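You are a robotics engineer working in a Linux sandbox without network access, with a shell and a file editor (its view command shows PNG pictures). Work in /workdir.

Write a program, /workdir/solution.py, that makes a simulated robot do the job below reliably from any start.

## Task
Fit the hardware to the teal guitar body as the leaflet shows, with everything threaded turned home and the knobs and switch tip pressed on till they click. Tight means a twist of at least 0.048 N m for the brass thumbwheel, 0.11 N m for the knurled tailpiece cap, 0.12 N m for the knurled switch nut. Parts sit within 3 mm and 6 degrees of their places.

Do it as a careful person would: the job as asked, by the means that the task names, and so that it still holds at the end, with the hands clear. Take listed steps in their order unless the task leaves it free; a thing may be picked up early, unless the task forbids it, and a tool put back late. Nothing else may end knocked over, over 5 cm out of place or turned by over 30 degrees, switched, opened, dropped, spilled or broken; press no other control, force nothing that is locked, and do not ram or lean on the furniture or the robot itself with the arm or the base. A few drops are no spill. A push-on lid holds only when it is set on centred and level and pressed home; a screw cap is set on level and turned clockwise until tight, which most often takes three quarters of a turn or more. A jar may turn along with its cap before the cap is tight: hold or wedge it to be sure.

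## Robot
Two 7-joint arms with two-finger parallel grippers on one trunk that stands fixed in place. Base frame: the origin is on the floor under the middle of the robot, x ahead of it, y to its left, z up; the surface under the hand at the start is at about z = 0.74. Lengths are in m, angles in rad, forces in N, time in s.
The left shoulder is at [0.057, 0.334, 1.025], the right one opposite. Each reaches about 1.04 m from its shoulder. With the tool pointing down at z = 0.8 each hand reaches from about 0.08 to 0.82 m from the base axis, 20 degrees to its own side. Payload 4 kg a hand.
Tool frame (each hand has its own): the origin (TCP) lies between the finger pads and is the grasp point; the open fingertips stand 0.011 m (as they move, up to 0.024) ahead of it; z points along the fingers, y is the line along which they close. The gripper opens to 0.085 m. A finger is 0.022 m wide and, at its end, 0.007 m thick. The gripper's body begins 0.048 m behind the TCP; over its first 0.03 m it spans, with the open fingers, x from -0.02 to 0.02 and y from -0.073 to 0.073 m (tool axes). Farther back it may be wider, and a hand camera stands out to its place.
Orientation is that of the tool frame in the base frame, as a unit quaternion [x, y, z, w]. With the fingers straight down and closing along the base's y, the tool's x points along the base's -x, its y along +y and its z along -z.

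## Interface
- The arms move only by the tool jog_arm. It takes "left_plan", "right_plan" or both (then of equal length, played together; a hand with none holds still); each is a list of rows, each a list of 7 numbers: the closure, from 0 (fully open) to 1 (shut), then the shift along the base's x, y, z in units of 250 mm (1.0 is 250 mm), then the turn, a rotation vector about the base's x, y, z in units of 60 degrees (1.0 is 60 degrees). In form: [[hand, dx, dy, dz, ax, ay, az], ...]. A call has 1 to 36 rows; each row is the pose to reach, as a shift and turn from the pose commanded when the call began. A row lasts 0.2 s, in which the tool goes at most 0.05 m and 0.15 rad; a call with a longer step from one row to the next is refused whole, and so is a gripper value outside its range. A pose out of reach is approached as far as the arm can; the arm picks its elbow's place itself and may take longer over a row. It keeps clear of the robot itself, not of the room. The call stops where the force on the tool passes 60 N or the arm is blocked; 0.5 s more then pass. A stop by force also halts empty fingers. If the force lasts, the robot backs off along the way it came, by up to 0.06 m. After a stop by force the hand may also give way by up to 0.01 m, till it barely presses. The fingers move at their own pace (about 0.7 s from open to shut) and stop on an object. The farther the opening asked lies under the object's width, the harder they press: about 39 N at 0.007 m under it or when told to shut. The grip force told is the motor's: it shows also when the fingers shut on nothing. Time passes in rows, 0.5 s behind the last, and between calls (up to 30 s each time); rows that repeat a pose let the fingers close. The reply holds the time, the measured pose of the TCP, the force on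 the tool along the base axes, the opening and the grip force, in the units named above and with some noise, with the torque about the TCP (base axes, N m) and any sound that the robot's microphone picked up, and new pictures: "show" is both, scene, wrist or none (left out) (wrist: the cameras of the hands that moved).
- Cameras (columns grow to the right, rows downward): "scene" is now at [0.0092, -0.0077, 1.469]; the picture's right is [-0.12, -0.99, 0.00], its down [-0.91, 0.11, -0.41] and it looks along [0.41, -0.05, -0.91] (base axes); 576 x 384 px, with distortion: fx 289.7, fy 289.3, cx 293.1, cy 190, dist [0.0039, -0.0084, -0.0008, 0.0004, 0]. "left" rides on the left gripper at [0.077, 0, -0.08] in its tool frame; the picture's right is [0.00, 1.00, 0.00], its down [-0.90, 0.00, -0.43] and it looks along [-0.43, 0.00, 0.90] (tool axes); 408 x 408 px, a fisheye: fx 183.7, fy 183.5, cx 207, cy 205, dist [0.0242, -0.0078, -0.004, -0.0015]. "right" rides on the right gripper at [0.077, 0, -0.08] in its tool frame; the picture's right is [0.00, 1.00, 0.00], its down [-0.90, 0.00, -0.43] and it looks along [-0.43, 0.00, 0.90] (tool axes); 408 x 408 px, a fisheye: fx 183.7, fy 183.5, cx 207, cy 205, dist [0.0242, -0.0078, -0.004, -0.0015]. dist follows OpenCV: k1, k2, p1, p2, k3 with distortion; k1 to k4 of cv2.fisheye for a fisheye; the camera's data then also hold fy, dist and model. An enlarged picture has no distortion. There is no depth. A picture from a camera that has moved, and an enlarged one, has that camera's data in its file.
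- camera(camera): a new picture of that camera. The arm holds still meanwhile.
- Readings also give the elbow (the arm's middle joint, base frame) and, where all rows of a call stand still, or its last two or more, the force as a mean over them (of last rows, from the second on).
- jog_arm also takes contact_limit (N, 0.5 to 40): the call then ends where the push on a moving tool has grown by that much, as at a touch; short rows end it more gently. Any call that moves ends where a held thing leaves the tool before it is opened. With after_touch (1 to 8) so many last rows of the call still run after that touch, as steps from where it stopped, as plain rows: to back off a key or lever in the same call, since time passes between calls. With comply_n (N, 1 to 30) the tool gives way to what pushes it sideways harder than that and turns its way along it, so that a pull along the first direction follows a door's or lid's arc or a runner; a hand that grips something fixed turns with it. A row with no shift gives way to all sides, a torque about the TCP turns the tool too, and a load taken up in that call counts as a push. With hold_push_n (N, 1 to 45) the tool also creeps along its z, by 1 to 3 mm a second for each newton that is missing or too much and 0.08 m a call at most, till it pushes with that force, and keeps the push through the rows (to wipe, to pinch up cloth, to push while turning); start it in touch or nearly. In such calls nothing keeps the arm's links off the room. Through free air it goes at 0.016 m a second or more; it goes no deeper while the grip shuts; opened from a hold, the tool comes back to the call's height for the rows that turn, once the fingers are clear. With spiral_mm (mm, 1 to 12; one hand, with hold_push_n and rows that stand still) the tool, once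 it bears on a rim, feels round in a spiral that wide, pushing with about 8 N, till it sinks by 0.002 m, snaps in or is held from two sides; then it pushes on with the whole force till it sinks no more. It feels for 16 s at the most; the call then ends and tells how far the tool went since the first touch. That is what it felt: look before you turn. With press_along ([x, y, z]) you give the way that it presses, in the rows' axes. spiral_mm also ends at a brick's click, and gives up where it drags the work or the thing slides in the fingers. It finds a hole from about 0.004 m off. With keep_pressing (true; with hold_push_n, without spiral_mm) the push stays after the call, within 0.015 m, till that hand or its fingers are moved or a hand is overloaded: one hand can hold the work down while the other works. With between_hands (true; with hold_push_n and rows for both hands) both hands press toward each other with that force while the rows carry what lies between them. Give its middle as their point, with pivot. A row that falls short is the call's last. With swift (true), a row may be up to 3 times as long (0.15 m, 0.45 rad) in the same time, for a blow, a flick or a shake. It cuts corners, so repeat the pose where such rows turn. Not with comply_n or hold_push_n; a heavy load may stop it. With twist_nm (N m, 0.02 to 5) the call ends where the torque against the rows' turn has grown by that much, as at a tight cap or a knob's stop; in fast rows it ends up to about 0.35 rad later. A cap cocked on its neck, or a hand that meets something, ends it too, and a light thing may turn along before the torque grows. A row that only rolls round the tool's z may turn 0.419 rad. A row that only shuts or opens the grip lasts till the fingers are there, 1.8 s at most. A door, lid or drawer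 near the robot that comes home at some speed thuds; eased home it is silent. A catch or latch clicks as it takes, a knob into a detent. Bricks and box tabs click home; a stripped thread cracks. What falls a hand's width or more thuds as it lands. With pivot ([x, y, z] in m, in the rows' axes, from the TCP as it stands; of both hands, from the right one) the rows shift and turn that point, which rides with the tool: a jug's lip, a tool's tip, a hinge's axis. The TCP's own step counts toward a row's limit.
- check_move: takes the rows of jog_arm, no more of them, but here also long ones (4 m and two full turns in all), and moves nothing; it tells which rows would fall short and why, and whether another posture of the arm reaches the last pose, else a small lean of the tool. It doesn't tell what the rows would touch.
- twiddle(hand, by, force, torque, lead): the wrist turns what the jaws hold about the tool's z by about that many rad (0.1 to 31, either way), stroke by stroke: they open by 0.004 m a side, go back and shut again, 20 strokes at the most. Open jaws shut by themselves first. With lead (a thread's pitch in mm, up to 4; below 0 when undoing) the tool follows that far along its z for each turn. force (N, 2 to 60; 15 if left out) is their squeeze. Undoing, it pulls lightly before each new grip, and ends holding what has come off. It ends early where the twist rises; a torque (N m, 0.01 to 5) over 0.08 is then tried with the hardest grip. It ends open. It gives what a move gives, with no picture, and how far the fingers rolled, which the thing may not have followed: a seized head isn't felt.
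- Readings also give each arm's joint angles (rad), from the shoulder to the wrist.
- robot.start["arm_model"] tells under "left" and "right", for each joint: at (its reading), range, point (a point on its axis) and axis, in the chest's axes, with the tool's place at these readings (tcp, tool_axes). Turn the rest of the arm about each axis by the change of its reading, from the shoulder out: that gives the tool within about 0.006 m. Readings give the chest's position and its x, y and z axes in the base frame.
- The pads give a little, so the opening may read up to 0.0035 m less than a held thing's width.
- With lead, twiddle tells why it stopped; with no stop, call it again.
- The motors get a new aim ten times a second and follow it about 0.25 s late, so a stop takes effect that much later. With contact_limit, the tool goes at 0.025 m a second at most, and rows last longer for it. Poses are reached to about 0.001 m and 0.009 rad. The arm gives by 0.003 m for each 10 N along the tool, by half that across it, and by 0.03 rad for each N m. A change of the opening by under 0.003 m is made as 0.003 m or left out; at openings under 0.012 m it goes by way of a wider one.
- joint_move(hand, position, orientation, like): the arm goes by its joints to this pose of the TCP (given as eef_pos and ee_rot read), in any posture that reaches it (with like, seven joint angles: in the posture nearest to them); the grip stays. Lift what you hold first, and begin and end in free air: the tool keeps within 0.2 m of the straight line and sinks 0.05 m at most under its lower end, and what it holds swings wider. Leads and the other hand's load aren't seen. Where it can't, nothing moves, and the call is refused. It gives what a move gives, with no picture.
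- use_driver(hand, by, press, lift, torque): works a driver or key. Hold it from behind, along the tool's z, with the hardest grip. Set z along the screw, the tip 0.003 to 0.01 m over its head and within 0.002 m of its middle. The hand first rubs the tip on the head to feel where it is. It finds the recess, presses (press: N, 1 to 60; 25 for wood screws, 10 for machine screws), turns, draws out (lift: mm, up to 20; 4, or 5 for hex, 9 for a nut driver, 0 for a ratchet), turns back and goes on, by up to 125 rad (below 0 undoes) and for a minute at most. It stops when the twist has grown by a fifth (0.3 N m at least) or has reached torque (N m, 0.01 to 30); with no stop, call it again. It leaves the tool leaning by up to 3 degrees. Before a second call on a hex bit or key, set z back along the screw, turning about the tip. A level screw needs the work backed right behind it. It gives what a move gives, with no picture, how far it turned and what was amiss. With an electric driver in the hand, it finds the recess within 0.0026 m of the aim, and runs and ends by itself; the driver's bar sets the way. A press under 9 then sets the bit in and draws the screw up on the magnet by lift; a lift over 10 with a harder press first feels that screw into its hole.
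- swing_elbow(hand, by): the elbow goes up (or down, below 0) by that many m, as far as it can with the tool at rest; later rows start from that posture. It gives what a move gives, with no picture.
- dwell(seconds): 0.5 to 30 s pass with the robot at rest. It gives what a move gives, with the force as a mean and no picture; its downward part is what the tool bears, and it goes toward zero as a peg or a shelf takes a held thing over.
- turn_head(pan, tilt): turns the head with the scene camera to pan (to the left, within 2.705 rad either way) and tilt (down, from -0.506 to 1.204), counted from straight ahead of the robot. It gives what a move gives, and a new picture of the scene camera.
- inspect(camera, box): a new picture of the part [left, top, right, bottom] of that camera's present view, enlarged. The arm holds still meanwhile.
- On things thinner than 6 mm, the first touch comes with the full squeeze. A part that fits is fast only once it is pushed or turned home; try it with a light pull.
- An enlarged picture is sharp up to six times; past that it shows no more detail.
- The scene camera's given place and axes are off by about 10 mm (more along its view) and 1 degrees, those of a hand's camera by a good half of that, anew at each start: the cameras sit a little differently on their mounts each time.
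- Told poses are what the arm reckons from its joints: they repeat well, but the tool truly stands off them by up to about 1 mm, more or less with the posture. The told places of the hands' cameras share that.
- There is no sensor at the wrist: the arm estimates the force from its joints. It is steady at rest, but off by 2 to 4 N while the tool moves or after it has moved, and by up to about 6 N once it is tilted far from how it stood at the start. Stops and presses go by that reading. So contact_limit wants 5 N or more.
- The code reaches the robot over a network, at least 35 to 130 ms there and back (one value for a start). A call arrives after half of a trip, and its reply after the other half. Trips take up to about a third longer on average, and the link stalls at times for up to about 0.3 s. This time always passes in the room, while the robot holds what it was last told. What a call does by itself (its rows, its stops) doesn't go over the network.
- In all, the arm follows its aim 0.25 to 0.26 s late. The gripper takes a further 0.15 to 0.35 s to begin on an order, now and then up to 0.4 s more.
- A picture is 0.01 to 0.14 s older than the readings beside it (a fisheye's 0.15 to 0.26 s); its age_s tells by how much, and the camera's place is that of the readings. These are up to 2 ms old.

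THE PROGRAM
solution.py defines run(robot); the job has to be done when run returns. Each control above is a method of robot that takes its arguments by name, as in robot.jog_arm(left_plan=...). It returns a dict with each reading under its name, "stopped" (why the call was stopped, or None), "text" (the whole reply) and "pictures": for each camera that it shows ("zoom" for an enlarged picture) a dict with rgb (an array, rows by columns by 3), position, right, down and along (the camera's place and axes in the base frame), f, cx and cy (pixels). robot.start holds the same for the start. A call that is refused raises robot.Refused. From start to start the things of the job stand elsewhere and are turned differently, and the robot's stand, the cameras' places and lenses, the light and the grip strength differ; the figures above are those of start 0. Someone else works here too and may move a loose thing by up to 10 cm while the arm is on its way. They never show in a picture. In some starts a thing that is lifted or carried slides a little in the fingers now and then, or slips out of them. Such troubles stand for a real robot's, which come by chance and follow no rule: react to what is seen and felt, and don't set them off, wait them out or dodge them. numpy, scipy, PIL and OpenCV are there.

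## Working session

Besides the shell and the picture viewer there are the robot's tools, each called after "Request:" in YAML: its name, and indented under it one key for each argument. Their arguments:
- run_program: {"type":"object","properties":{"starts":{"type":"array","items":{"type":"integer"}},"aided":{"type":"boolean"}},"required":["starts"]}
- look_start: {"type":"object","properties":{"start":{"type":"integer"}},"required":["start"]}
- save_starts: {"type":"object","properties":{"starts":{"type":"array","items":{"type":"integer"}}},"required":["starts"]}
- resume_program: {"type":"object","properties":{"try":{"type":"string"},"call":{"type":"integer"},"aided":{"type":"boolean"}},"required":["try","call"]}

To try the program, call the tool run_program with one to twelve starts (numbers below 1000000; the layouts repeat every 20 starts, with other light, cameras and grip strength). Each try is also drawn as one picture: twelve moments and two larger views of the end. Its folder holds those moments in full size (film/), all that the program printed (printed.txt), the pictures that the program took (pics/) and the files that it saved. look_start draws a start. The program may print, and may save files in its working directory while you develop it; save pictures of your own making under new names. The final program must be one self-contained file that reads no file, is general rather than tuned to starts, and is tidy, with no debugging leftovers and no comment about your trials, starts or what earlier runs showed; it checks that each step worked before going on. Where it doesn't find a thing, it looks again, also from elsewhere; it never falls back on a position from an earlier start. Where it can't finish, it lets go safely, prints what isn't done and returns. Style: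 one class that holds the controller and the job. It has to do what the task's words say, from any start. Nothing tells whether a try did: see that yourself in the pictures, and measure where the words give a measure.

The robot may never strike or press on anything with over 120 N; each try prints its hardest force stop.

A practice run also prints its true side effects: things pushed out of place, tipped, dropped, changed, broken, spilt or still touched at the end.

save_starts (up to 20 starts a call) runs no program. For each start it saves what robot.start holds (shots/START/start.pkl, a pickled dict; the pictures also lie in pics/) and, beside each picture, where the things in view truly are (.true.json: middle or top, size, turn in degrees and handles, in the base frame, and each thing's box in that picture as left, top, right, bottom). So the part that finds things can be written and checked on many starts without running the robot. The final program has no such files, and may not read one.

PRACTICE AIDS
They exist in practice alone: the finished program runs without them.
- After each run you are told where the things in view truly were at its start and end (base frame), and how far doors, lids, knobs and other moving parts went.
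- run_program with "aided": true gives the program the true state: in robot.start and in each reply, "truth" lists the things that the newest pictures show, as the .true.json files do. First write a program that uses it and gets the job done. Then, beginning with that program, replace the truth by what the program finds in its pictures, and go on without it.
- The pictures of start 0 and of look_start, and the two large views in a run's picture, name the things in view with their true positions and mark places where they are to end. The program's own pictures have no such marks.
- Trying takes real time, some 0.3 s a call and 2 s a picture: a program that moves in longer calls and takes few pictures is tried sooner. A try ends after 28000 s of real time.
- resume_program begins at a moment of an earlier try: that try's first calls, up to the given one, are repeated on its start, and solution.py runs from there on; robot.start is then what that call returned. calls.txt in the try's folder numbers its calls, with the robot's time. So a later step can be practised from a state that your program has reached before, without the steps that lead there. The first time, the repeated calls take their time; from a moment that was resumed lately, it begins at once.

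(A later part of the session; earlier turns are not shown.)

View /workdir/runs/002_start1/pics/000_left.png

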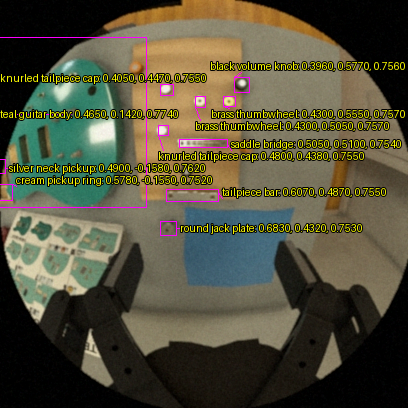

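```bash
cd /workdir; ls -R runs; cat > solution.py <<'E'
import numpy as np, cv2
from scipy.spatial.transform import Rotation as Rot

def run(robot):
    st = {'r': robot.start}
    def go(hand, p, R=None, grip=0.0, show='none'):
        r = st['r']
        p0 = np.array(r[hand+'_eef_pos']); R0 = Rot.from_quat(r[hand+'_ee_rot'])
        if R is None: R = R0
        d = np.array(p)-p0; w = (R*R0.inv()).as_rotvec()
        n = int(max(np.linalg.norm(d)/0.045, np.linalg.norm(w)/0.14))+1
        rows = [[grip, *(d*(i+1)/n/0.25), *(w*(i+1)/n/(np.pi/3))] for i in range(n)]
        st['r'] = robot.jog_arm(**{hand+'_plan': rows}, show=show)
        print(st['r']['text'])
        return st['r']
    D = Rot.from_quat([0,1,0,0])
    go('left', [0.45,0.35,1.05])
    go('right', [0.56, 0.0, 1.10], Rot.from_rotvec([0,-0.35,0])*D, show='wrist')
    for box in ([100,100,310,310],):
        z = robot.inspect(camera='right', box=box)
        print(z['text']); print({k:(v if k!='rgb' else v.shape) for k,v in z['pictures']['zoom'].items()})
    for x in range(3):
        for y in range(3):
            robot.inspect(camera='right', box=[90+x*75, 90+y*70, 90+x*75+85, 90+y*70+85])
E
```

```text
runs:
002_start1

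runs/002_start1:
pics

runs/002_start1/pics:
000_left.json
000_left.png
000_right.json
000_right.png
000_scene.json
000_scene.png
```

Request:
run_program:
  starts: [0]
  aided: true

```text
start 0: the program ran to its end; ended at 5 s after 12 calls; force stops 0; side effects: none; picture: runs/003_start0/film.png
truly, at the start (base frame, m): teal guitar body middle [0.465, -0.015, 0.774], turned -90.0 degrees; grey foam pad middle [0.405, -0.308, 0.754], turned 0.0 degrees; silver neck pickup middle [0.486, -0.323, 0.762], turned 0.0 degrees; cream pickup ring middle [0.61, -0.304, 0.752], turned 163.0 degrees; grey foam pad middle [0.386, -0.475, 0.751], turned 126.0 degrees; black bridge pickup middle [0.483, -0.492, 0.754], turned 99.0 degrees; cream pickup ring middle [0.589, -0.452, 0.752], turned -140.0 degrees; saddle bridge middle [0.505, 0.36, 0.754], turned 0.0 degrees; tailpiece bar middle [0.607, 0.379, 0.755], turned 92.0 degrees; round jack plate middle [0.599, 0.271, 0.761], turned 66.0 degrees; cream switch washer middle [0.335, -0.29, 0.756], turned 180.0 degrees; brass thumbwheel middle [0.43, 0.405, 0.757], turned 180.0 degrees; knurled tailpiece cap middle [0.488, 0.234, 0.755], turned -131.0 degrees; brass thumbwheel middle [0.43, 0.355, 0.757], turned 180.0 degrees; knurled tailpiece cap middle [0.474, 0.301, 0.755], turned -26.0 degrees; black volume knob middle [0.556, 0.439, 0.753], turned -9.0 degrees
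truly, at the end (base frame, m): teal guitar body middle [0.465, -0.015, 0.774], turned -90.0 degrees; grey foam pad middle [0.405, -0.308, 0.754], turned 0.0 degrees; silver neck pickup middle [0.486, -0.323, 0.762], turned 0.0 degrees; cream pickup ring middle [0.61, -0.304, 0.752], turned 163.0 degrees; grey foam pad middle [0.386, -0.475, 0.751], turned 126.0 degrees; black bridge pickup middle [0.483, -0.492, 0.754], turned 99.0 degrees; cream pickup ring middle [0.589, -0.452, 0.752], turned -140.0 degrees; saddle bridge middle [0.505, 0.36, 0.754], turned 0.0 degrees; tailpiece bar middle [0.607, 0.379, 0.755], turned 92.0 degrees; round jack plate middle [0.599, 0.271, 0.761], turned 66.0 degrees; cream switch washer middle [0.335, -0.29, 0.756], turned 180.0 degrees; brass thumbwheel middle [0.43, 0.405, 0.757], turned 180.0 degrees; knurled tailpiece cap middle [0.488, 0.234, 0.755], turned -131.0 degrees; brass thumbwheel middle [0.43, 0.355, 0.757], turned 180.0 degrees; knurled tailpiece cap middle [0.474, 0.301, 0.755], turned -26.0 degrees; black volume knob middle [0.556, 0.439, 0.753], turned -9.0 degrees
time: 1.1
left_eef_pos: [0.4497, 0.3505, 1.0502]
left_ee_rot: [-0.001, 1.0, -0.001, 0.001]
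left_ft_force: [-0.7, 0.4, 1.1]
left_torque: [0.01, -0.12, 0.11]
left_width: 0.0852
left_grasp_force: 0.2
left_joint angles: [-0.883, 0.438, -1.216, 1.588, 0.414, 1.405, 2.768]
left_elbow: [0.162, 0.47, 1.408]
right_eef_pos: [0.5143, -0.1749, 0.9991]
right_ee_rot: [0.0, 1.0, 0.0, 0.0]
right_ft_force: [-0.5, -0.4, 0.5]
right_torque: [0.02, -0.1, -0.01]
right_width: 0.0852
right_grasp_force: 0.0
right_joint angles: [-0.161, 0.576, -0.829, 1.417, 0.426, 1.333, 2.456]
right_elbow: [0.2812, -0.3731, 1.38]
left joints allow a turn about the tool's z of: [0.873, -6.283]
chest position: [-0.0001, 0.0002, 1.0249]
chest axes: [[1.0, 0.0001, 0.0], [-0.0001, 1.0, 0.0], [0.0, 0.0, 1.0]]
head pan, tilt: [-0.117, 1.15]
time: 3.5
left_eef_pos: [0.45, 0.35, 1.0503]
left_ee_rot: [-0.001, 1.0, 0.0, 0.0]
left_ft_force: [-0.9, -0.2, 0.3]
left_torque: [0.13, -0.19, 0.08]
left_width: 0.0852
left_grasp_force: 0.0
left_joint angles: [-0.88, 0.438, -1.216, 1.588, 0.414, 1.407, 2.766]
left_elbow: [0.1631, 0.469, 1.408]
right_eef_pos: [0.5598, -0.0006, 1.0997]
right_ee_rot: [0.0, 0.985, 0.001, 0.174]
right_ft_force: [1.0, -0.6, -0.5]
right_torque: [0.07, 0.24, 0.16]
right_width: 0.0852
right_grasp_force: 0.0
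right_joint angles: [0.332, 0.586, -0.731, 1.077, 0.667, 1.403, 2.161]
right_elbow: [0.279, -0.262, 1.3778]
right joints allow a turn about the tool's z of: [6.109, -1.047]
chest position: [-0.0001, 0.0002, 1.0249]
chest axes: [[1.0, 0.0, 0.0], [0.0, 1.0, 0.0], [0.0, 0.0, 1.0]]
head pan, tilt: [-0.117, 1.15]
1.52 times; it has an f, cx and cy of its own
{'position': array([ 4.5940e-01, -6.0000e-04,  1.1483e+00]), 'right': array([-0.0015,  1.    ,  0.0015]), 'down': array([0.6998, 0.    , 0.7143]), 'along': array([ 0.7143,  0.0022, -0.6998]), 'f': 278.5, 'cx': 208.9, 'cy': 203.8, 'age_s': 0.252, 'rgb': (408, 408, 3)}
```

```bash
cd /workdir; ls -R runs/003_start0; cat runs/003_start0/calls.txt; cat runs/003_start0/pics/001*.json; python3 - <<'E'
import cv2,glob,numpy as np
fs=sorted(glob.glob('runs/003_start0/pics/*zoom*.png'))
ims=[cv2.imread(f) for f in fs]
print([i.shape for i in ims])
im=np.hstack([np.vstack(ims[1+x*3:4+x*3]) for x in range(3)])
cv2.imwrite('pics/a.png',im)
E
```

```text
runs/003_start0:
calls.txt
film
film.png
pics
printed.txt
solution.py

runs/003_start0/film:
00_0s.png
01_0s.png
02_0s.png
03_0s.png
04_0s.png
05_0s.png
06_5s.png
07_5s.png
08_5s.png
09_5s.png
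10_5s.png
11_5s.png

runs/003_start0/pics:
000_left.json
000_left.png
000_right.json
000_right.png
000_scene.json
000_scene.png
002_right.json
002_right.png
003_zoom.json
003_zoom.png
004_zoom.json
004_zoom.png
005_zoom.json
005_zoom.png
006_zoom.json
006_zoom.png
007_zoom.json
007_zoom.png
008_zoom.json
008_zoom.png
009_zoom.json
009_zoom.png
010_zoom.json
010_zoom.png
011_zoom.json
011_zoom.png
012_zoom.json
012_zoom.png
1 1.1 s jog_arm
2 3.5 s jog_arm
3 3.6 s inspect
4 3.8 s inspect
5 3.9 s inspect
6 4.0 s inspect
7 4.1 s inspect
8 4.2 s inspect
9 4.4 s inspect
10 4.5 s inspect
11 4.6 s inspect
12 4.7 s inspect
[(408, 408, 3), (408, 408, 3), (408, 408, 3), (408, 408, 3), (408, 408, 3), (408, 408, 3), (408, 408, 3), (408, 408, 3), (408, 408, 3), (408, 408, 3)]cat: 'runs/003_start0/pics/001*.json': No such file or directory
```

View /workdir/pics/a.png

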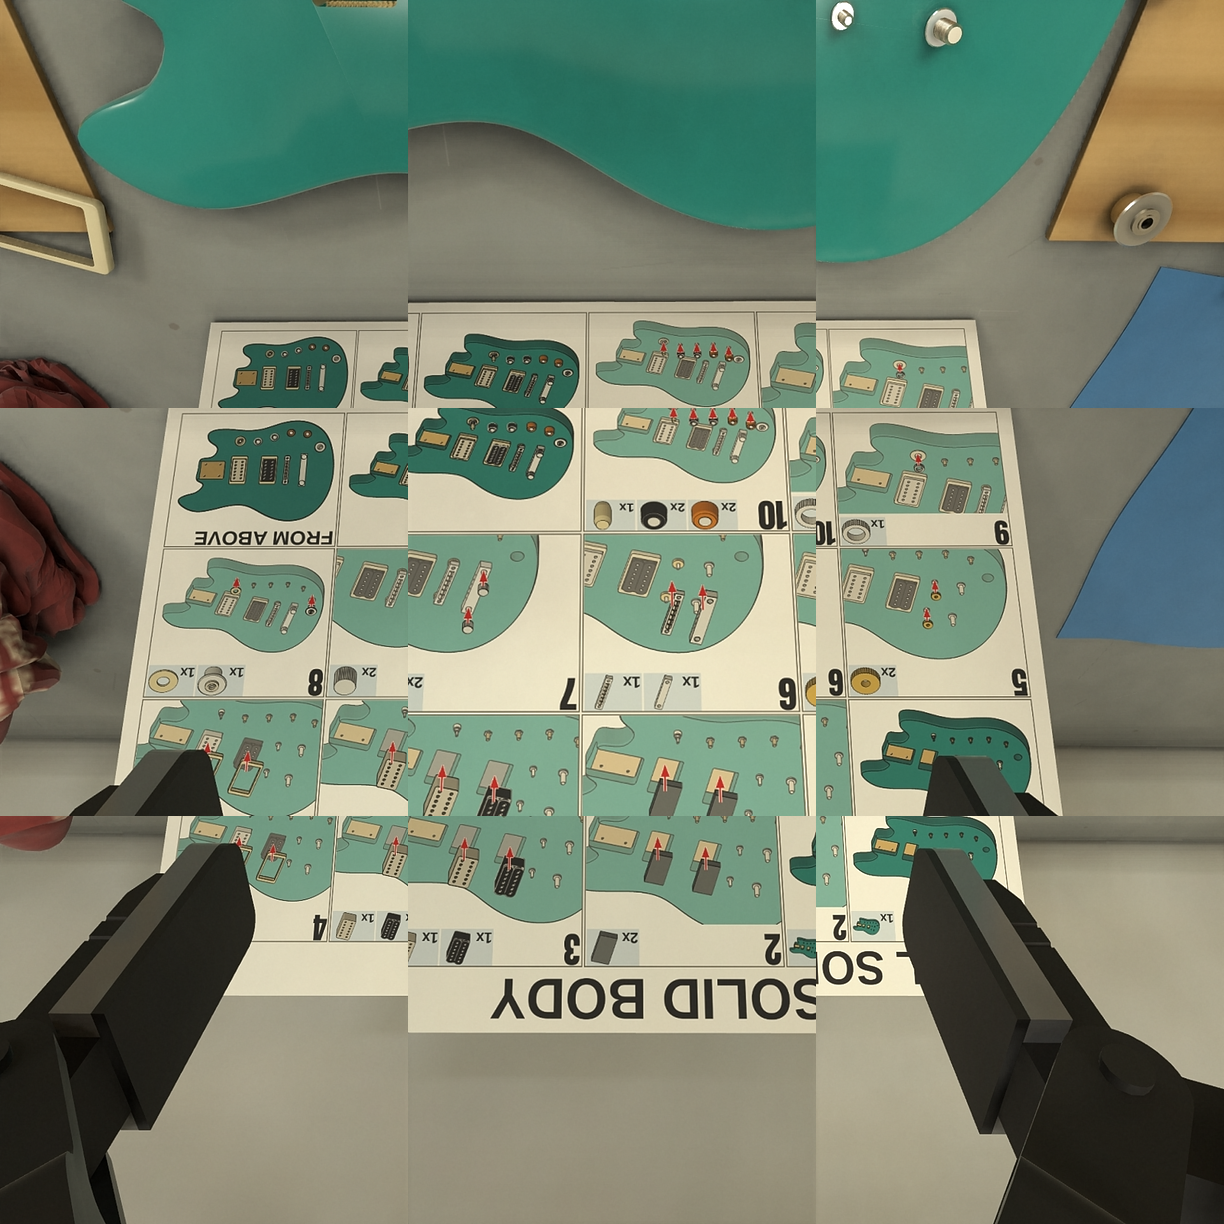

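View /workdir/runs/003_start0/film.png

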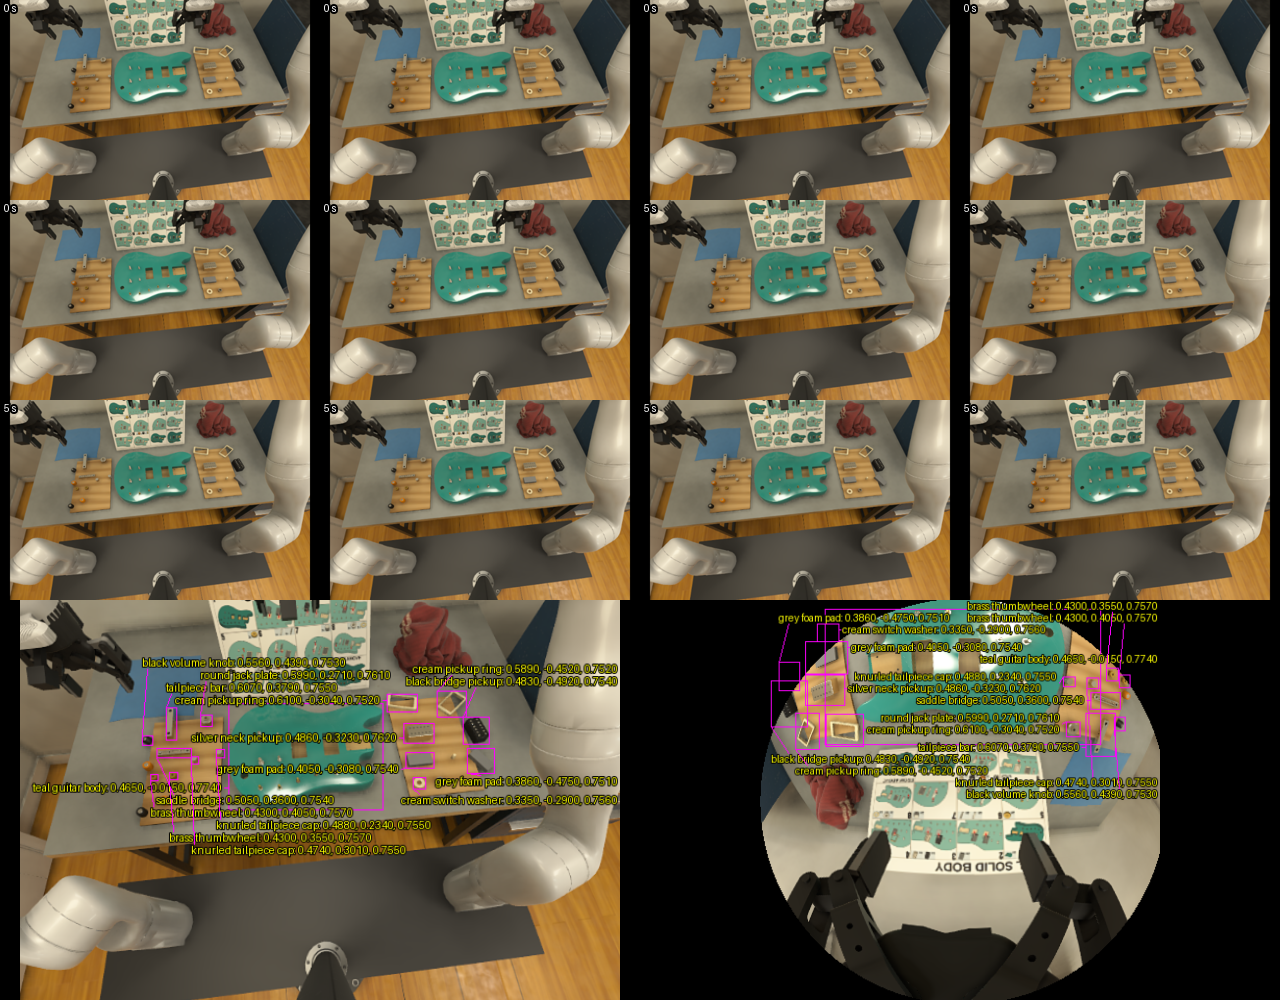

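```bash
cd /workdir; cat runs/003_start0/pics/00[2458]_*.json; cat > lib0.py <<'E'
import json, numpy as np, cv2
def loadpic(base):
    d=json.load(open(base+'.json'))
    for k in ('position','right','down','along'): d[k]=np.array(d[k])
    d['rgb']=cv2.imread(base+'.png')[:,:,::-1].copy()
    return d
def ray(p,u,v):
    x=(u-p['cx'])/p['f']; y=(v-p['cy'])/p.get('fy',p['f'])
    if p.get('model')=='fisheye':
        td=np.hypot(x,y); t=td; k=p['dist']
        for _ in range(10): t=td/(1+k[0]*t**2+k[1]*t**4+k[2]*t**6+k[3]*t**8)
        d=np.array([x/td*np.sin(t),y/td*np.sin(t),np.cos(t)])
    else: d=np.array([x,y,1.])
    w=d[0]*p['right']+d[1]*p['down']+d[2]*p['along']
    return w/np.linalg.norm(w)
def onz(p,u,v,z):
    r=ray(p,u,v); return p['position']+r*(z-p['position'][2])/r[2]
E
python3 - <<'E'
from lib0 import *
p=loadpic('/workdir/runs/003_start0/pics/004_zoom'); print(onz(p,211,322,0.745))
p=loadpic('/workdir/runs/003_start0/pics/010_zoom'); print(onz(p,975-816,320,0.745))
p=loadpic('/workdir/runs/003_start0/pics/009_zoom'); print(p['position'],ray(p,200,1032-816))
E
```

```text
{"position": [0.4594, -0.0006, 1.1482], "right": [-0.0014, 1.0, 0.0015], "down": [0.6999, -0.0001, 0.7143], "along": [0.7143, 0.0021, -0.6999], "f": 183.7, "cx": 207.0, "cy": 205.0, "fy": 183.5, "dist": [0.0242, -0.0078, -0.004, -0.0015], "model": "fisheye", "age_s": 0.252}{"position": [0.4593, -0.0006, 1.1483], "right": [-0.0015, 1.0, 0.0015], "down": [0.6998, 0.0, 0.7143], "along": [0.7143, 0.0022, -0.6998], "f": 591.1, "cx": 512.8, "cy": 505.3, "age_s": 0.249}{"position": [0.4593, -0.0006, 1.1483], "right": [-0.0015, 1.0, 0.0015], "down": [0.6998, 0.0, 0.7144], "along": [0.7144, 0.0022, -0.6998], "f": 711.3, "cx": 532.7, "cy": 215.5, "age_s": 0.236}{"position": [0.4594, -0.0006, 1.1483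], "right": [-0.0014, 1.0, 0.0015], "down": [0.6998, -0.0001, 0.7143], "along": [0.7143, 0.0021, -0.6998], "f": 850.3, "cx": 201.5, "cy": 216.1, "age_s": 0.241}[ 0.67714329 -0.22295514  0.745     ]
[0.67520519 0.19878378 0.745     ]
[ 4.5940e-01 -6.0000e-04  1.1483e+00] [ 9.32767863e-01  3.06968847e-04 -3.60477489e-01]
```

```bash
cd /workdir; cat > devbase.py <<'E'
import numpy as np, cv2
from scipy.spatial.transform import Rotation as Rot
D = Rot.from_quat([0,1,0,0])
CAM = np.array([0.077,0,-0.08])
def proj(p, X):
    d=np.asarray(X,float)-p['position']
    x,y,z=d@p['right'],d@p['down'],d@p['along']
    if p.get('model')=='fisheye':
        r=np.hypot(x,y); t=np.arctan2(r,z); k=p['dist']
        td=t*(1+k[0]*t**2+k[1]*t**4+k[2]*t**6+k[3]*t**8)
        return np.array([p['cx']+p['f']*td*x/r, p['cy']+p['fy']*td*y/r])
    return np.array([p['cx']+p['f']*x/z, p['cy']+p['f']*y/z])
class Dev:
    def __init__(s, robot):
        s.robot=robot; s.r=robot.start; s.grip={'left':0.,'right':0.}
    def pose(s,h): return np.array(s.r[h+'_eef_pos']), Rot.from_quat(s.r[h+'_ee_rot'])
    def go(s,h,p,R=None,grip=None,show='none',**kw):
        p0,R0=s.pose(h)
        if R is None: R=R0
        if grip is not None: s.grip[h]=grip
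        d=np.array(p)-p0; w=(R*R0.inv()).as_rotvec()
        n=int(max(np.linalg.norm(d)/0.045,np.linalg.norm(w)/0.14))+1
        rows=[[s.grip[h],*(d*(i+1)/n/0.25),*(w*(i+1)/n/(np.pi/3))] for i in range(n)]
        s.r=s.robot.jog_arm(**{h+'_plan':rows},show=show,**kw)
        if s.r['stopped']: print('stopped',s.r['stopped'])
        return s.r
    def camto(s,h,c,R,**kw):
        return s.go(h,np.array(c)-R.apply(CAM),R,**kw)
    def view(s,h):
        p,R=s.pose(h)
        return dict(position=p+R.apply(CAM),right=R.apply([0,1,0]),down=R.apply([-0.9026,0,-0.4305]),along=R.apply([-0.4305,0,0.9026]),f=183.7,fy=183.5,cx=207,cy=205,dist=[0.0242,-0.0078,-0.004,-0.0015],model='fisheye')
    def zoom(s,h,X,half):
        v=s.view(h); u=proj(v,X); k=max(34,183.7*half/np.linalg.norm(np.array(X)-v['position']))
        return s.robot.inspect(camera=h,box=[int(u[0]-k),int(u[1]-k),int(u[0]+k),int(u[1]+k)])
E
cat devbase.py > solution.py; cat >> solution.py <<'E'
def run(robot):
    d=Dev(robot)
    d.go('left',[0.40,0.45,1.05])
    R=Rot.from_rotvec([0,-0.55,0])*D
    b=np.array([0.676,-0.012,0.745]); up=np.array([0.5,0,0.866]); n=np.array([-0.866,0,0.5])
    for row,hh in enumerate((0.22,0.135,0.05)):
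        for col in range(4):
            X=b+up*hh+np.array([0,0.1*(1.5-col),0])
            c=b+up*0.2+n*0.22+np.array([0,0.1*(1.5-col),0])
            if row==0: d.camto('right',c,R)
            if row==0:
                for hh in (0.22,0.135,0.05):
                    d.zoom('right',b+up*hh+np.array([0,0.1*(1.5-col),0]),0.056)
E
```

```text
(no output)
```

Request:
run_program:
  starts: [0]

```text
start 0: the program ran to its end; ended at 11 s after 17 calls; force stops 0; side effects: none; picture: runs/004_start0/film.png
truly, at the start (base frame, m): teal guitar body middle [0.465, -0.015, 0.774], turned -90.0 degrees; grey foam pad middle [0.405, -0.308, 0.754], turned 0.0 degrees; silver neck pickup middle [0.486, -0.323, 0.762], turned 0.0 degrees; cream pickup ring middle [0.61, -0.304, 0.752], turned 163.0 degrees; grey foam pad middle [0.386, -0.475, 0.751], turned 126.0 degrees; black bridge pickup middle [0.483, -0.492, 0.754], turned 99.0 degrees; cream pickup ring middle [0.589, -0.452, 0.752], turned -140.0 degrees; saddle bridge middle [0.505, 0.36, 0.754], turned 0.0 degrees; tailpiece bar middle [0.607, 0.379, 0.755], turned 92.0 degrees; round jack plate middle [0.599, 0.271, 0.761], turned 66.0 degrees; cream switch washer middle [0.335, -0.29, 0.756], turned 180.0 degrees; brass thumbwheel middle [0.43, 0.405, 0.757], turned 180.0 degrees; knurled tailpiece cap middle [0.488, 0.234, 0.755], turned -131.0 degrees; brass thumbwheel middle [0.43, 0.355, 0.757], turned 180.0 degrees; knurled tailpiece cap middle [0.474, 0.301, 0.755], turned -26.0 degrees; black volume knob middle [0.556, 0.439, 0.753], turned -9.0 degrees
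truly, at the end (base frame, m): teal guitar body middle [0.465, -0.015, 0.774], turned -90.0 degrees; grey foam pad middle [0.405, -0.308, 0.754], turned 0.0 degrees; silver neck pickup middle [0.486, -0.323, 0.762], turned 0.0 degrees; cream pickup ring middle [0.61, -0.304, 0.752], turned 163.0 degrees; grey foam pad middle [0.386, -0.475, 0.751], turned 126.0 degrees; black bridge pickup middle [0.483, -0.492, 0.754], turned 99.0 degrees; cream pickup ring middle [0.589, -0.452, 0.752], turned -140.0 degrees; saddle bridge middle [0.505, 0.36, 0.754], turned 0.0 degrees; tailpiece bar middle [0.607, 0.379, 0.755], turned 92.0 degrees; round jack plate middle [0.599, 0.271, 0.761], turned 66.0 degrees; cream switch washer middle [0.335, -0.29, 0.756], turned 180.0 degrees; brass thumbwheel middle [0.43, 0.405, 0.757], turned 180.0 degrees; knurled tailpiece cap middle [0.488, 0.234, 0.755], turned -131.0 degrees; brass thumbwheel middle [0.43, 0.355, 0.757], turned 180.0 degrees; knurled tailpiece cap middle [0.474, 0.301, 0.755], turned -26.0 degrees; black volume knob middle [0.556, 0.439, 0.753], turned -9.0 degrees
```

```bash
cd /workdir; cat > mont.py <<'E'
import sys,cv2,glob,numpy as np
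# usage: mont.py out cols scale files...
out=sys.argv[1]; cols=int(sys.argv[2]); sc=float(sys.argv[3]); fs=sys.argv[4:]
ims=[]
for f in fs:
    im=cv2.imread(f); im=cv2.resize(im,None,fx=sc,fy=sc,interpolation=cv2.INTER_AREA if sc<1 else cv2.INTER_CUBIC)
    cv2.putText(im,f.split('/')[-1][:-4],(2,12),0,0.4,(0,0,255),1); ims.append(im)
H=max(i.shape[0] for i in ims); W=max(i.shape[1] for i in ims)
ims=[cv2.copyMakeBorder(i,0,H-i.shape[0],0,W-i.shape[1],0) for i in ims]
while len(ims)%cols: ims.append(np.zeros((H,W,3),np.uint8))
cv2.imwrite(out,np.vstack([np.hstack(ims[i:i+cols]) for i in range(0,len(ims),cols)]))
E
python3 - <<'E'
import cv2,glob,numpy as np
fs=sorted(glob.glob('runs/004_start0/pics/*zoom*.png'))
ims=[cv2.resize(cv2.imread(f)[::-1,::-1],(408,408)) for f in fs]
im=np.hstack([np.vstack(ims[x*3:3+x*3]) for x in range(4)])
cv2.imwrite('pics/leaflet.png',im)
E
```

```text
(no output)
```

View /workdir/pics/leaflet.png

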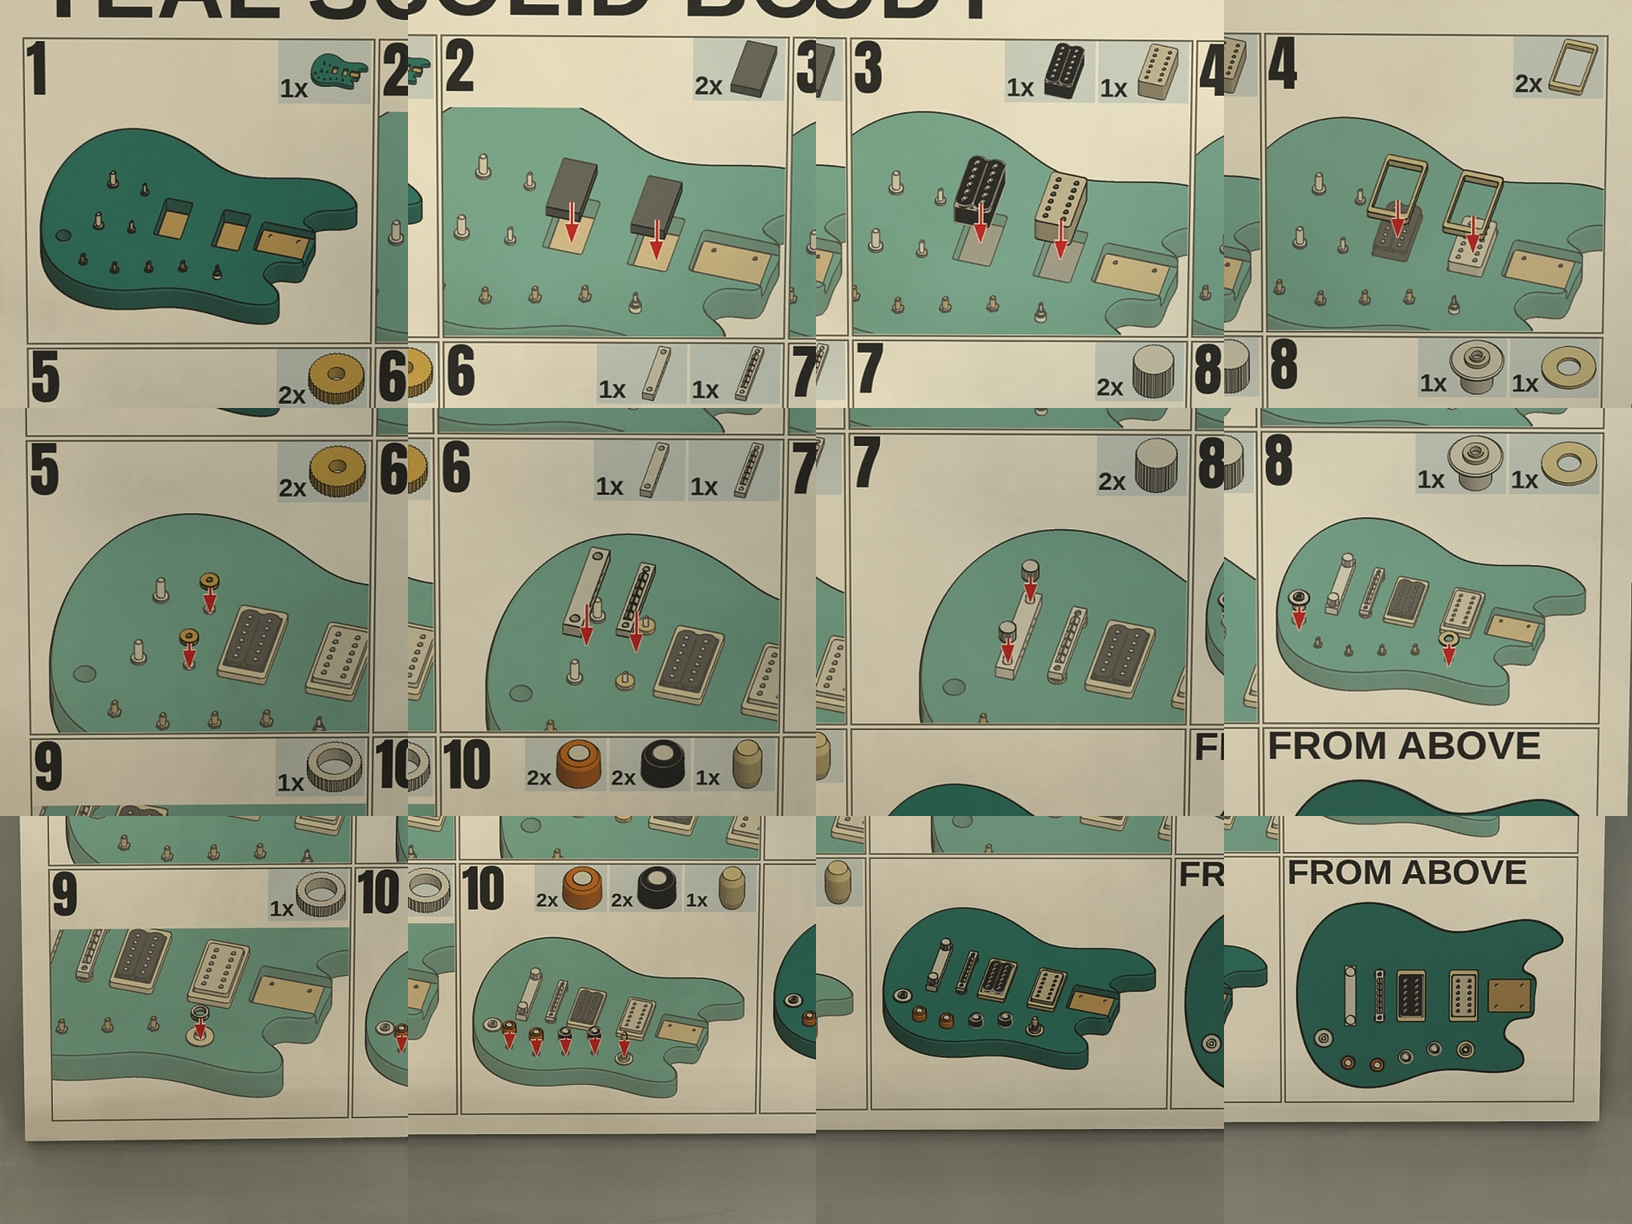

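```bash
cd /workdir
cat devbase.py > solution.py; cat >> solution.py <<'E'
def run(robot):
    d=Dev(robot)
    R=Rot.from_rotvec([0,0.44,0])*D
    for c in ([0.43,-0.33,1.0],[0.57,-0.33,1.0],[0.40,-0.45,1.0],[0.54,-0.47,1.0]):
        d.camto('right',c,R); d.zoom('right',[c[0],c[1],0.75],0.085)
    for c in ([0.465,-0.13,1.03],[0.465,0.0,1.03]):
        d.camto('right',c,R); d.zoom('right',[c[0],c[1],0.78],0.085); d.zoom('right',[c[0]-0.10,c[1],0.78],0.085)
    d.camto('right',[0.45,-0.3,1.1],R)
    for c in ([0.465,0.12,1.03],):
        d.camto('left',c,R); d.zoom('left',[c[0],c[1],0.78],0.085); d.zoom('left',[c[0]-0.10,c[1],0.78],0.085)
    for c in ([0.46,0.29,1.0],[0.60,0.32,1.0],[0.36,0.39,1.0],[0.50,0.42,1.0]):
        d.camto('left',c,R); d.zoom('left',[c[0],c[1],0.75],0.085)
E
```

```text
(no output)
```

Request:
run_program:
  starts: [0]

```text
start 0: the program ran to its end; ended at 25 s after 26 calls; force stops 0; side effects: none; picture: runs/005_start0/film.png
truly, at the start (base frame, m): teal guitar body middle [0.465, -0.015, 0.774], turned -90.0 degrees; grey foam pad middle [0.405, -0.308, 0.754], turned 0.0 degrees; silver neck pickup middle [0.486, -0.323, 0.762], turned 0.0 degrees; cream pickup ring middle [0.61, -0.304, 0.752], turned 163.0 degrees; grey foam pad middle [0.386, -0.475, 0.751], turned 126.0 degrees; black bridge pickup middle [0.483, -0.492, 0.754], turned 99.0 degrees; cream pickup ring middle [0.589, -0.452, 0.752], turned -140.0 degrees; saddle bridge middle [0.505, 0.36, 0.754], turned 0.0 degrees; tailpiece bar middle [0.607, 0.379, 0.755], turned 92.0 degrees; round jack plate middle [0.599, 0.271, 0.761], turned 66.0 degrees; cream switch washer middle [0.335, -0.29, 0.756], turned 180.0 degrees; brass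 thumbwheel middle [0.43, 0.405, 0.757], turned 180.0 degrees; knurled tailpiece cap middle [0.488, 0.234, 0.755], turned -131.0 degrees; brass thumbwheel middle [0.43, 0.355, 0.757], turned 180.0 degrees; knurled tailpiece cap middle [0.474, 0.301, 0.755], turned -26.0 degrees; black volume knob middle [0.556, 0.439, 0.753], turned -9.0 degrees
truly, at the end (base frame, m): teal guitar body middle [0.465, -0.015, 0.774], turned -90.0 degrees; grey foam pad middle [0.405, -0.308, 0.754], turned 0.0 degrees; silver neck pickup middle [0.486, -0.323, 0.762], turned 0.0 degrees; cream pickup ring middle [0.61, -0.304, 0.752], turned 163.0 degrees; grey foam pad middle [0.386, -0.475, 0.751], turned 126.0 degrees; black bridge pickup middle [0.483, -0.492, 0.754], turned 99.0 degrees; cream pickup ring middle [0.589, -0.452, 0.752], turned -140.0 degrees; saddle bridge middle [0.505, 0.36, 0.754], turned 0.0 degrees; tailpiece bar middle [0.607, 0.379, 0.755], turned 92.0 degrees; round jack plate middle [0.599, 0.271, 0.761], turned 66.0 degrees; cream switch washer middle [0.335, -0.29, 0.756], turned 180.0 degrees; brass thumbwheel middle [0.43, 0.405, 0.757], turned 180.0 degrees; knurled tailpiece cap middle [0.488, 0.234, 0.755], turned -131.0 degrees; brass thumbwheel middle [0.43, 0.355, 0.757], turned 180.0 degrees; knurled tailpiece cap middle [0.474, 0.301, 0.755], turned -26.0 degrees; black volume knob middle [0.556, 0.439, 0.753], turned -9.0 degrees
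```

```bash
cd /workdir; python3 mont.py pics/a.png 4 1 runs/005_start0/pics/*zoom.png
```

```text
(no output)
```

View /workdir/pics/a.png

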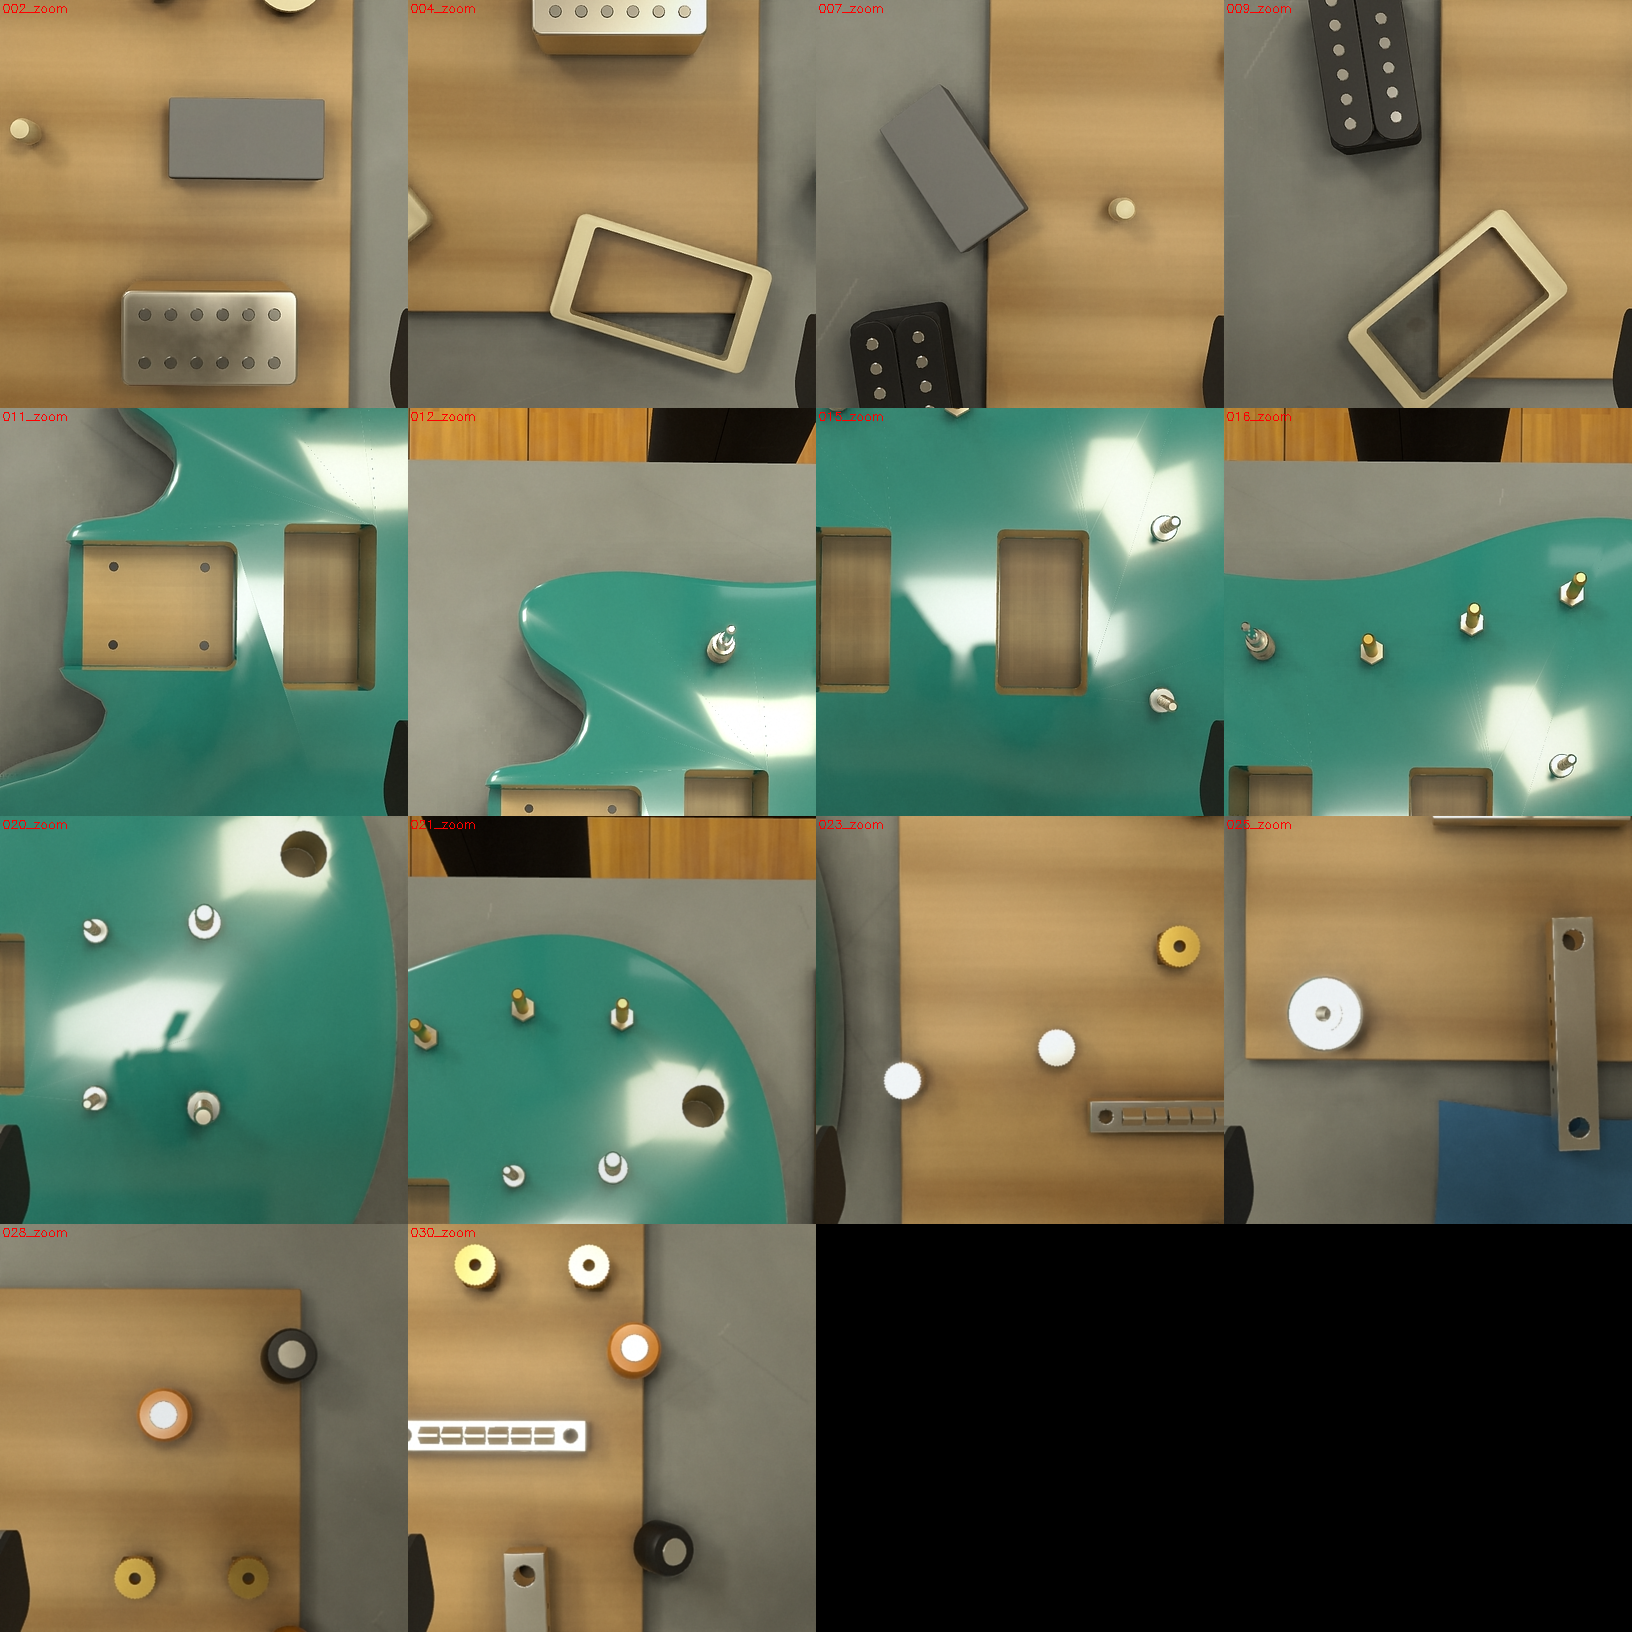

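```bash
cd /workdir; python3 - <<'E'
import pickle, json, numpy as np
T={}
for i in range(20):
    seen={}
    for c in ('scene','left','right'):
        for t in json.load(open(f'shots/{i}/pics/000_{c}.true.json'))['things']:
            seen[(t['name'],tuple(t['centre']))]=t
    T[i]=list(seen.values())
    b=T[i][0]
    print(i,b['name'][:4],b['centre'],b['yaw'], '| tilted:',[(t['name'].split()[-1],t['tilt']) for t in T[i] if t['tilt']>0], 'names', set(t['name'] for t in T[i])-set(t['name'] for t in T[0]))
    P=np.array([t['centre'] for t in T[i][1:]]); print('      x',P[:,0].min(),P[:,0].max(),'y',P[:,1].min(),P[:,1].max())
pickle.dump(T,open('truth.pkl','wb'))
import cv2
for k,c in enumerate(('left','right')):
    ims=[pickle.load(open(f'shots/{i}/start.pkl','rb'))['pictures'][c]['rgb'][10:260,30:378,::-1] for i in range(20)]
    cv2.imwrite(f'pics/m{k}.png',np.vstack([np.hstack(ims[r*5:r*5+5]) for r in range(4)]))
E
```

```text
0 teal [0.465, -0.015, 0.774] -90.0 | tilted: [('pad', 10), ('knob', 26)] names set()
      x 0.335 0.61 y -0.492 0.439
1 teal [0.465, 0.142, 0.774] -89.0 | tilted: [] names set()
      x 0.335 0.683 y -0.309 0.577
2 teal [0.515, -0.015, 0.774] -90.0 | tilted: [('ring', 8), ('cap', 90)] names set()
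      x 0.386 0.682 y -0.502 0.428
3 teal [0.504, 0.088, 0.774] -90.0 | tilted: [('ring', 10), ('knob', 31)] names set()
      x 0.385 0.653 y -0.411 0.538
4 teal [0.455, 0.076, 0.774] -89.0 | tilted: [('pad', 10), ('ring', 12), ('cap', 90)] names set()
      x 0.322 0.634 y -0.373 0.508
5 teal [0.569, -0.014, 0.774] -88.0 | tilted: [('pad', 12), ('pickup', 7), ('bridge', 11)] names set()
      x 0.435 0.712 y -0.493 0.434
6 teal [0.428, 0.041, 0.774] -91.0 | tilted: [('ring', 8)] names set()
      x 0.328 0.678 y -0.412 0.46
7 teal [0.565, -0.015, 0.774] -90.0 | tilted: [('ring', 9), ('pad', 13), ('plate', 71)] names set()
      x 0.435 0.753 y -0.51 0.426
8 teal [0.575, -0.013, 0.774] -92.0 | tilted: [('bar', 88), ('knob', 27)] names set()
      x 0.435 0.74 y -0.51 0.439
9 teal [0.509, 0.129, 0.774] -89.0 | tilted: [('pad', 12), ('cap', 90)] names set()
      x 0.38 0.738 y -0.323 0.555
10 teal [0.459, 0.083, 0.774] -87.0 | tilted: [('pickup', 10), ('ring', 10), ('bar', 8)] names set()
      x 0.326 0.621 y -0.37 0.505
11 teal [0.597, 0.083, 0.774] -93.0 | tilted: [('pickup', 10), ('ring', 9), ('bar', 8)] names set()
      x 0.485 0.771 y -0.371 0.539
12 teal [0.583, 0.037, 0.774] -92.0 | tilted: [('ring', 7), ('ring', 8)] names set()
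      x 0.485 0.846 y -0.456 0.458
13 teal [0.57, 0.077, 0.774] -89.0 | tilted: [('ring', 8), ('ring', 7)] names set()
      x 0.435 0.739 y -0.41 0.529
14 teal [0.461, -0.008, 0.774] -90.0 | tilted: [('pad', 11), ('ring', 9), ('bar', 6)] names set()
      x 0.335 0.656 y -0.507 0.417
15 teal [0.451, 0.091, 0.774] -91.0 | tilted: [('knob', 34)] names set()
      x 0.335 0.677 y -0.326 0.537
16 teal [0.565, 0.135, 0.774] -90.0 | tilted: [('cap', 90)] names set()
      x 0.426 0.714 y -0.297 0.575
17 teal [0.515, 0.035, 0.774] -90.0 | tilted: [('ring', 8)] names set()
      x 0.385 0.662 y -0.459 0.468
18 teal [0.441, -0.014, 0.774] -88.0 | tilted: [('ring', 8), ('bar', 82)] names set()
      x 0.335 0.713 y -0.468 0.405
19 teal [0.452, 0.035, 0.774] -91.0 | tilted: [] names set()
      x 0.322 0.674 y -0.395 0.455
```

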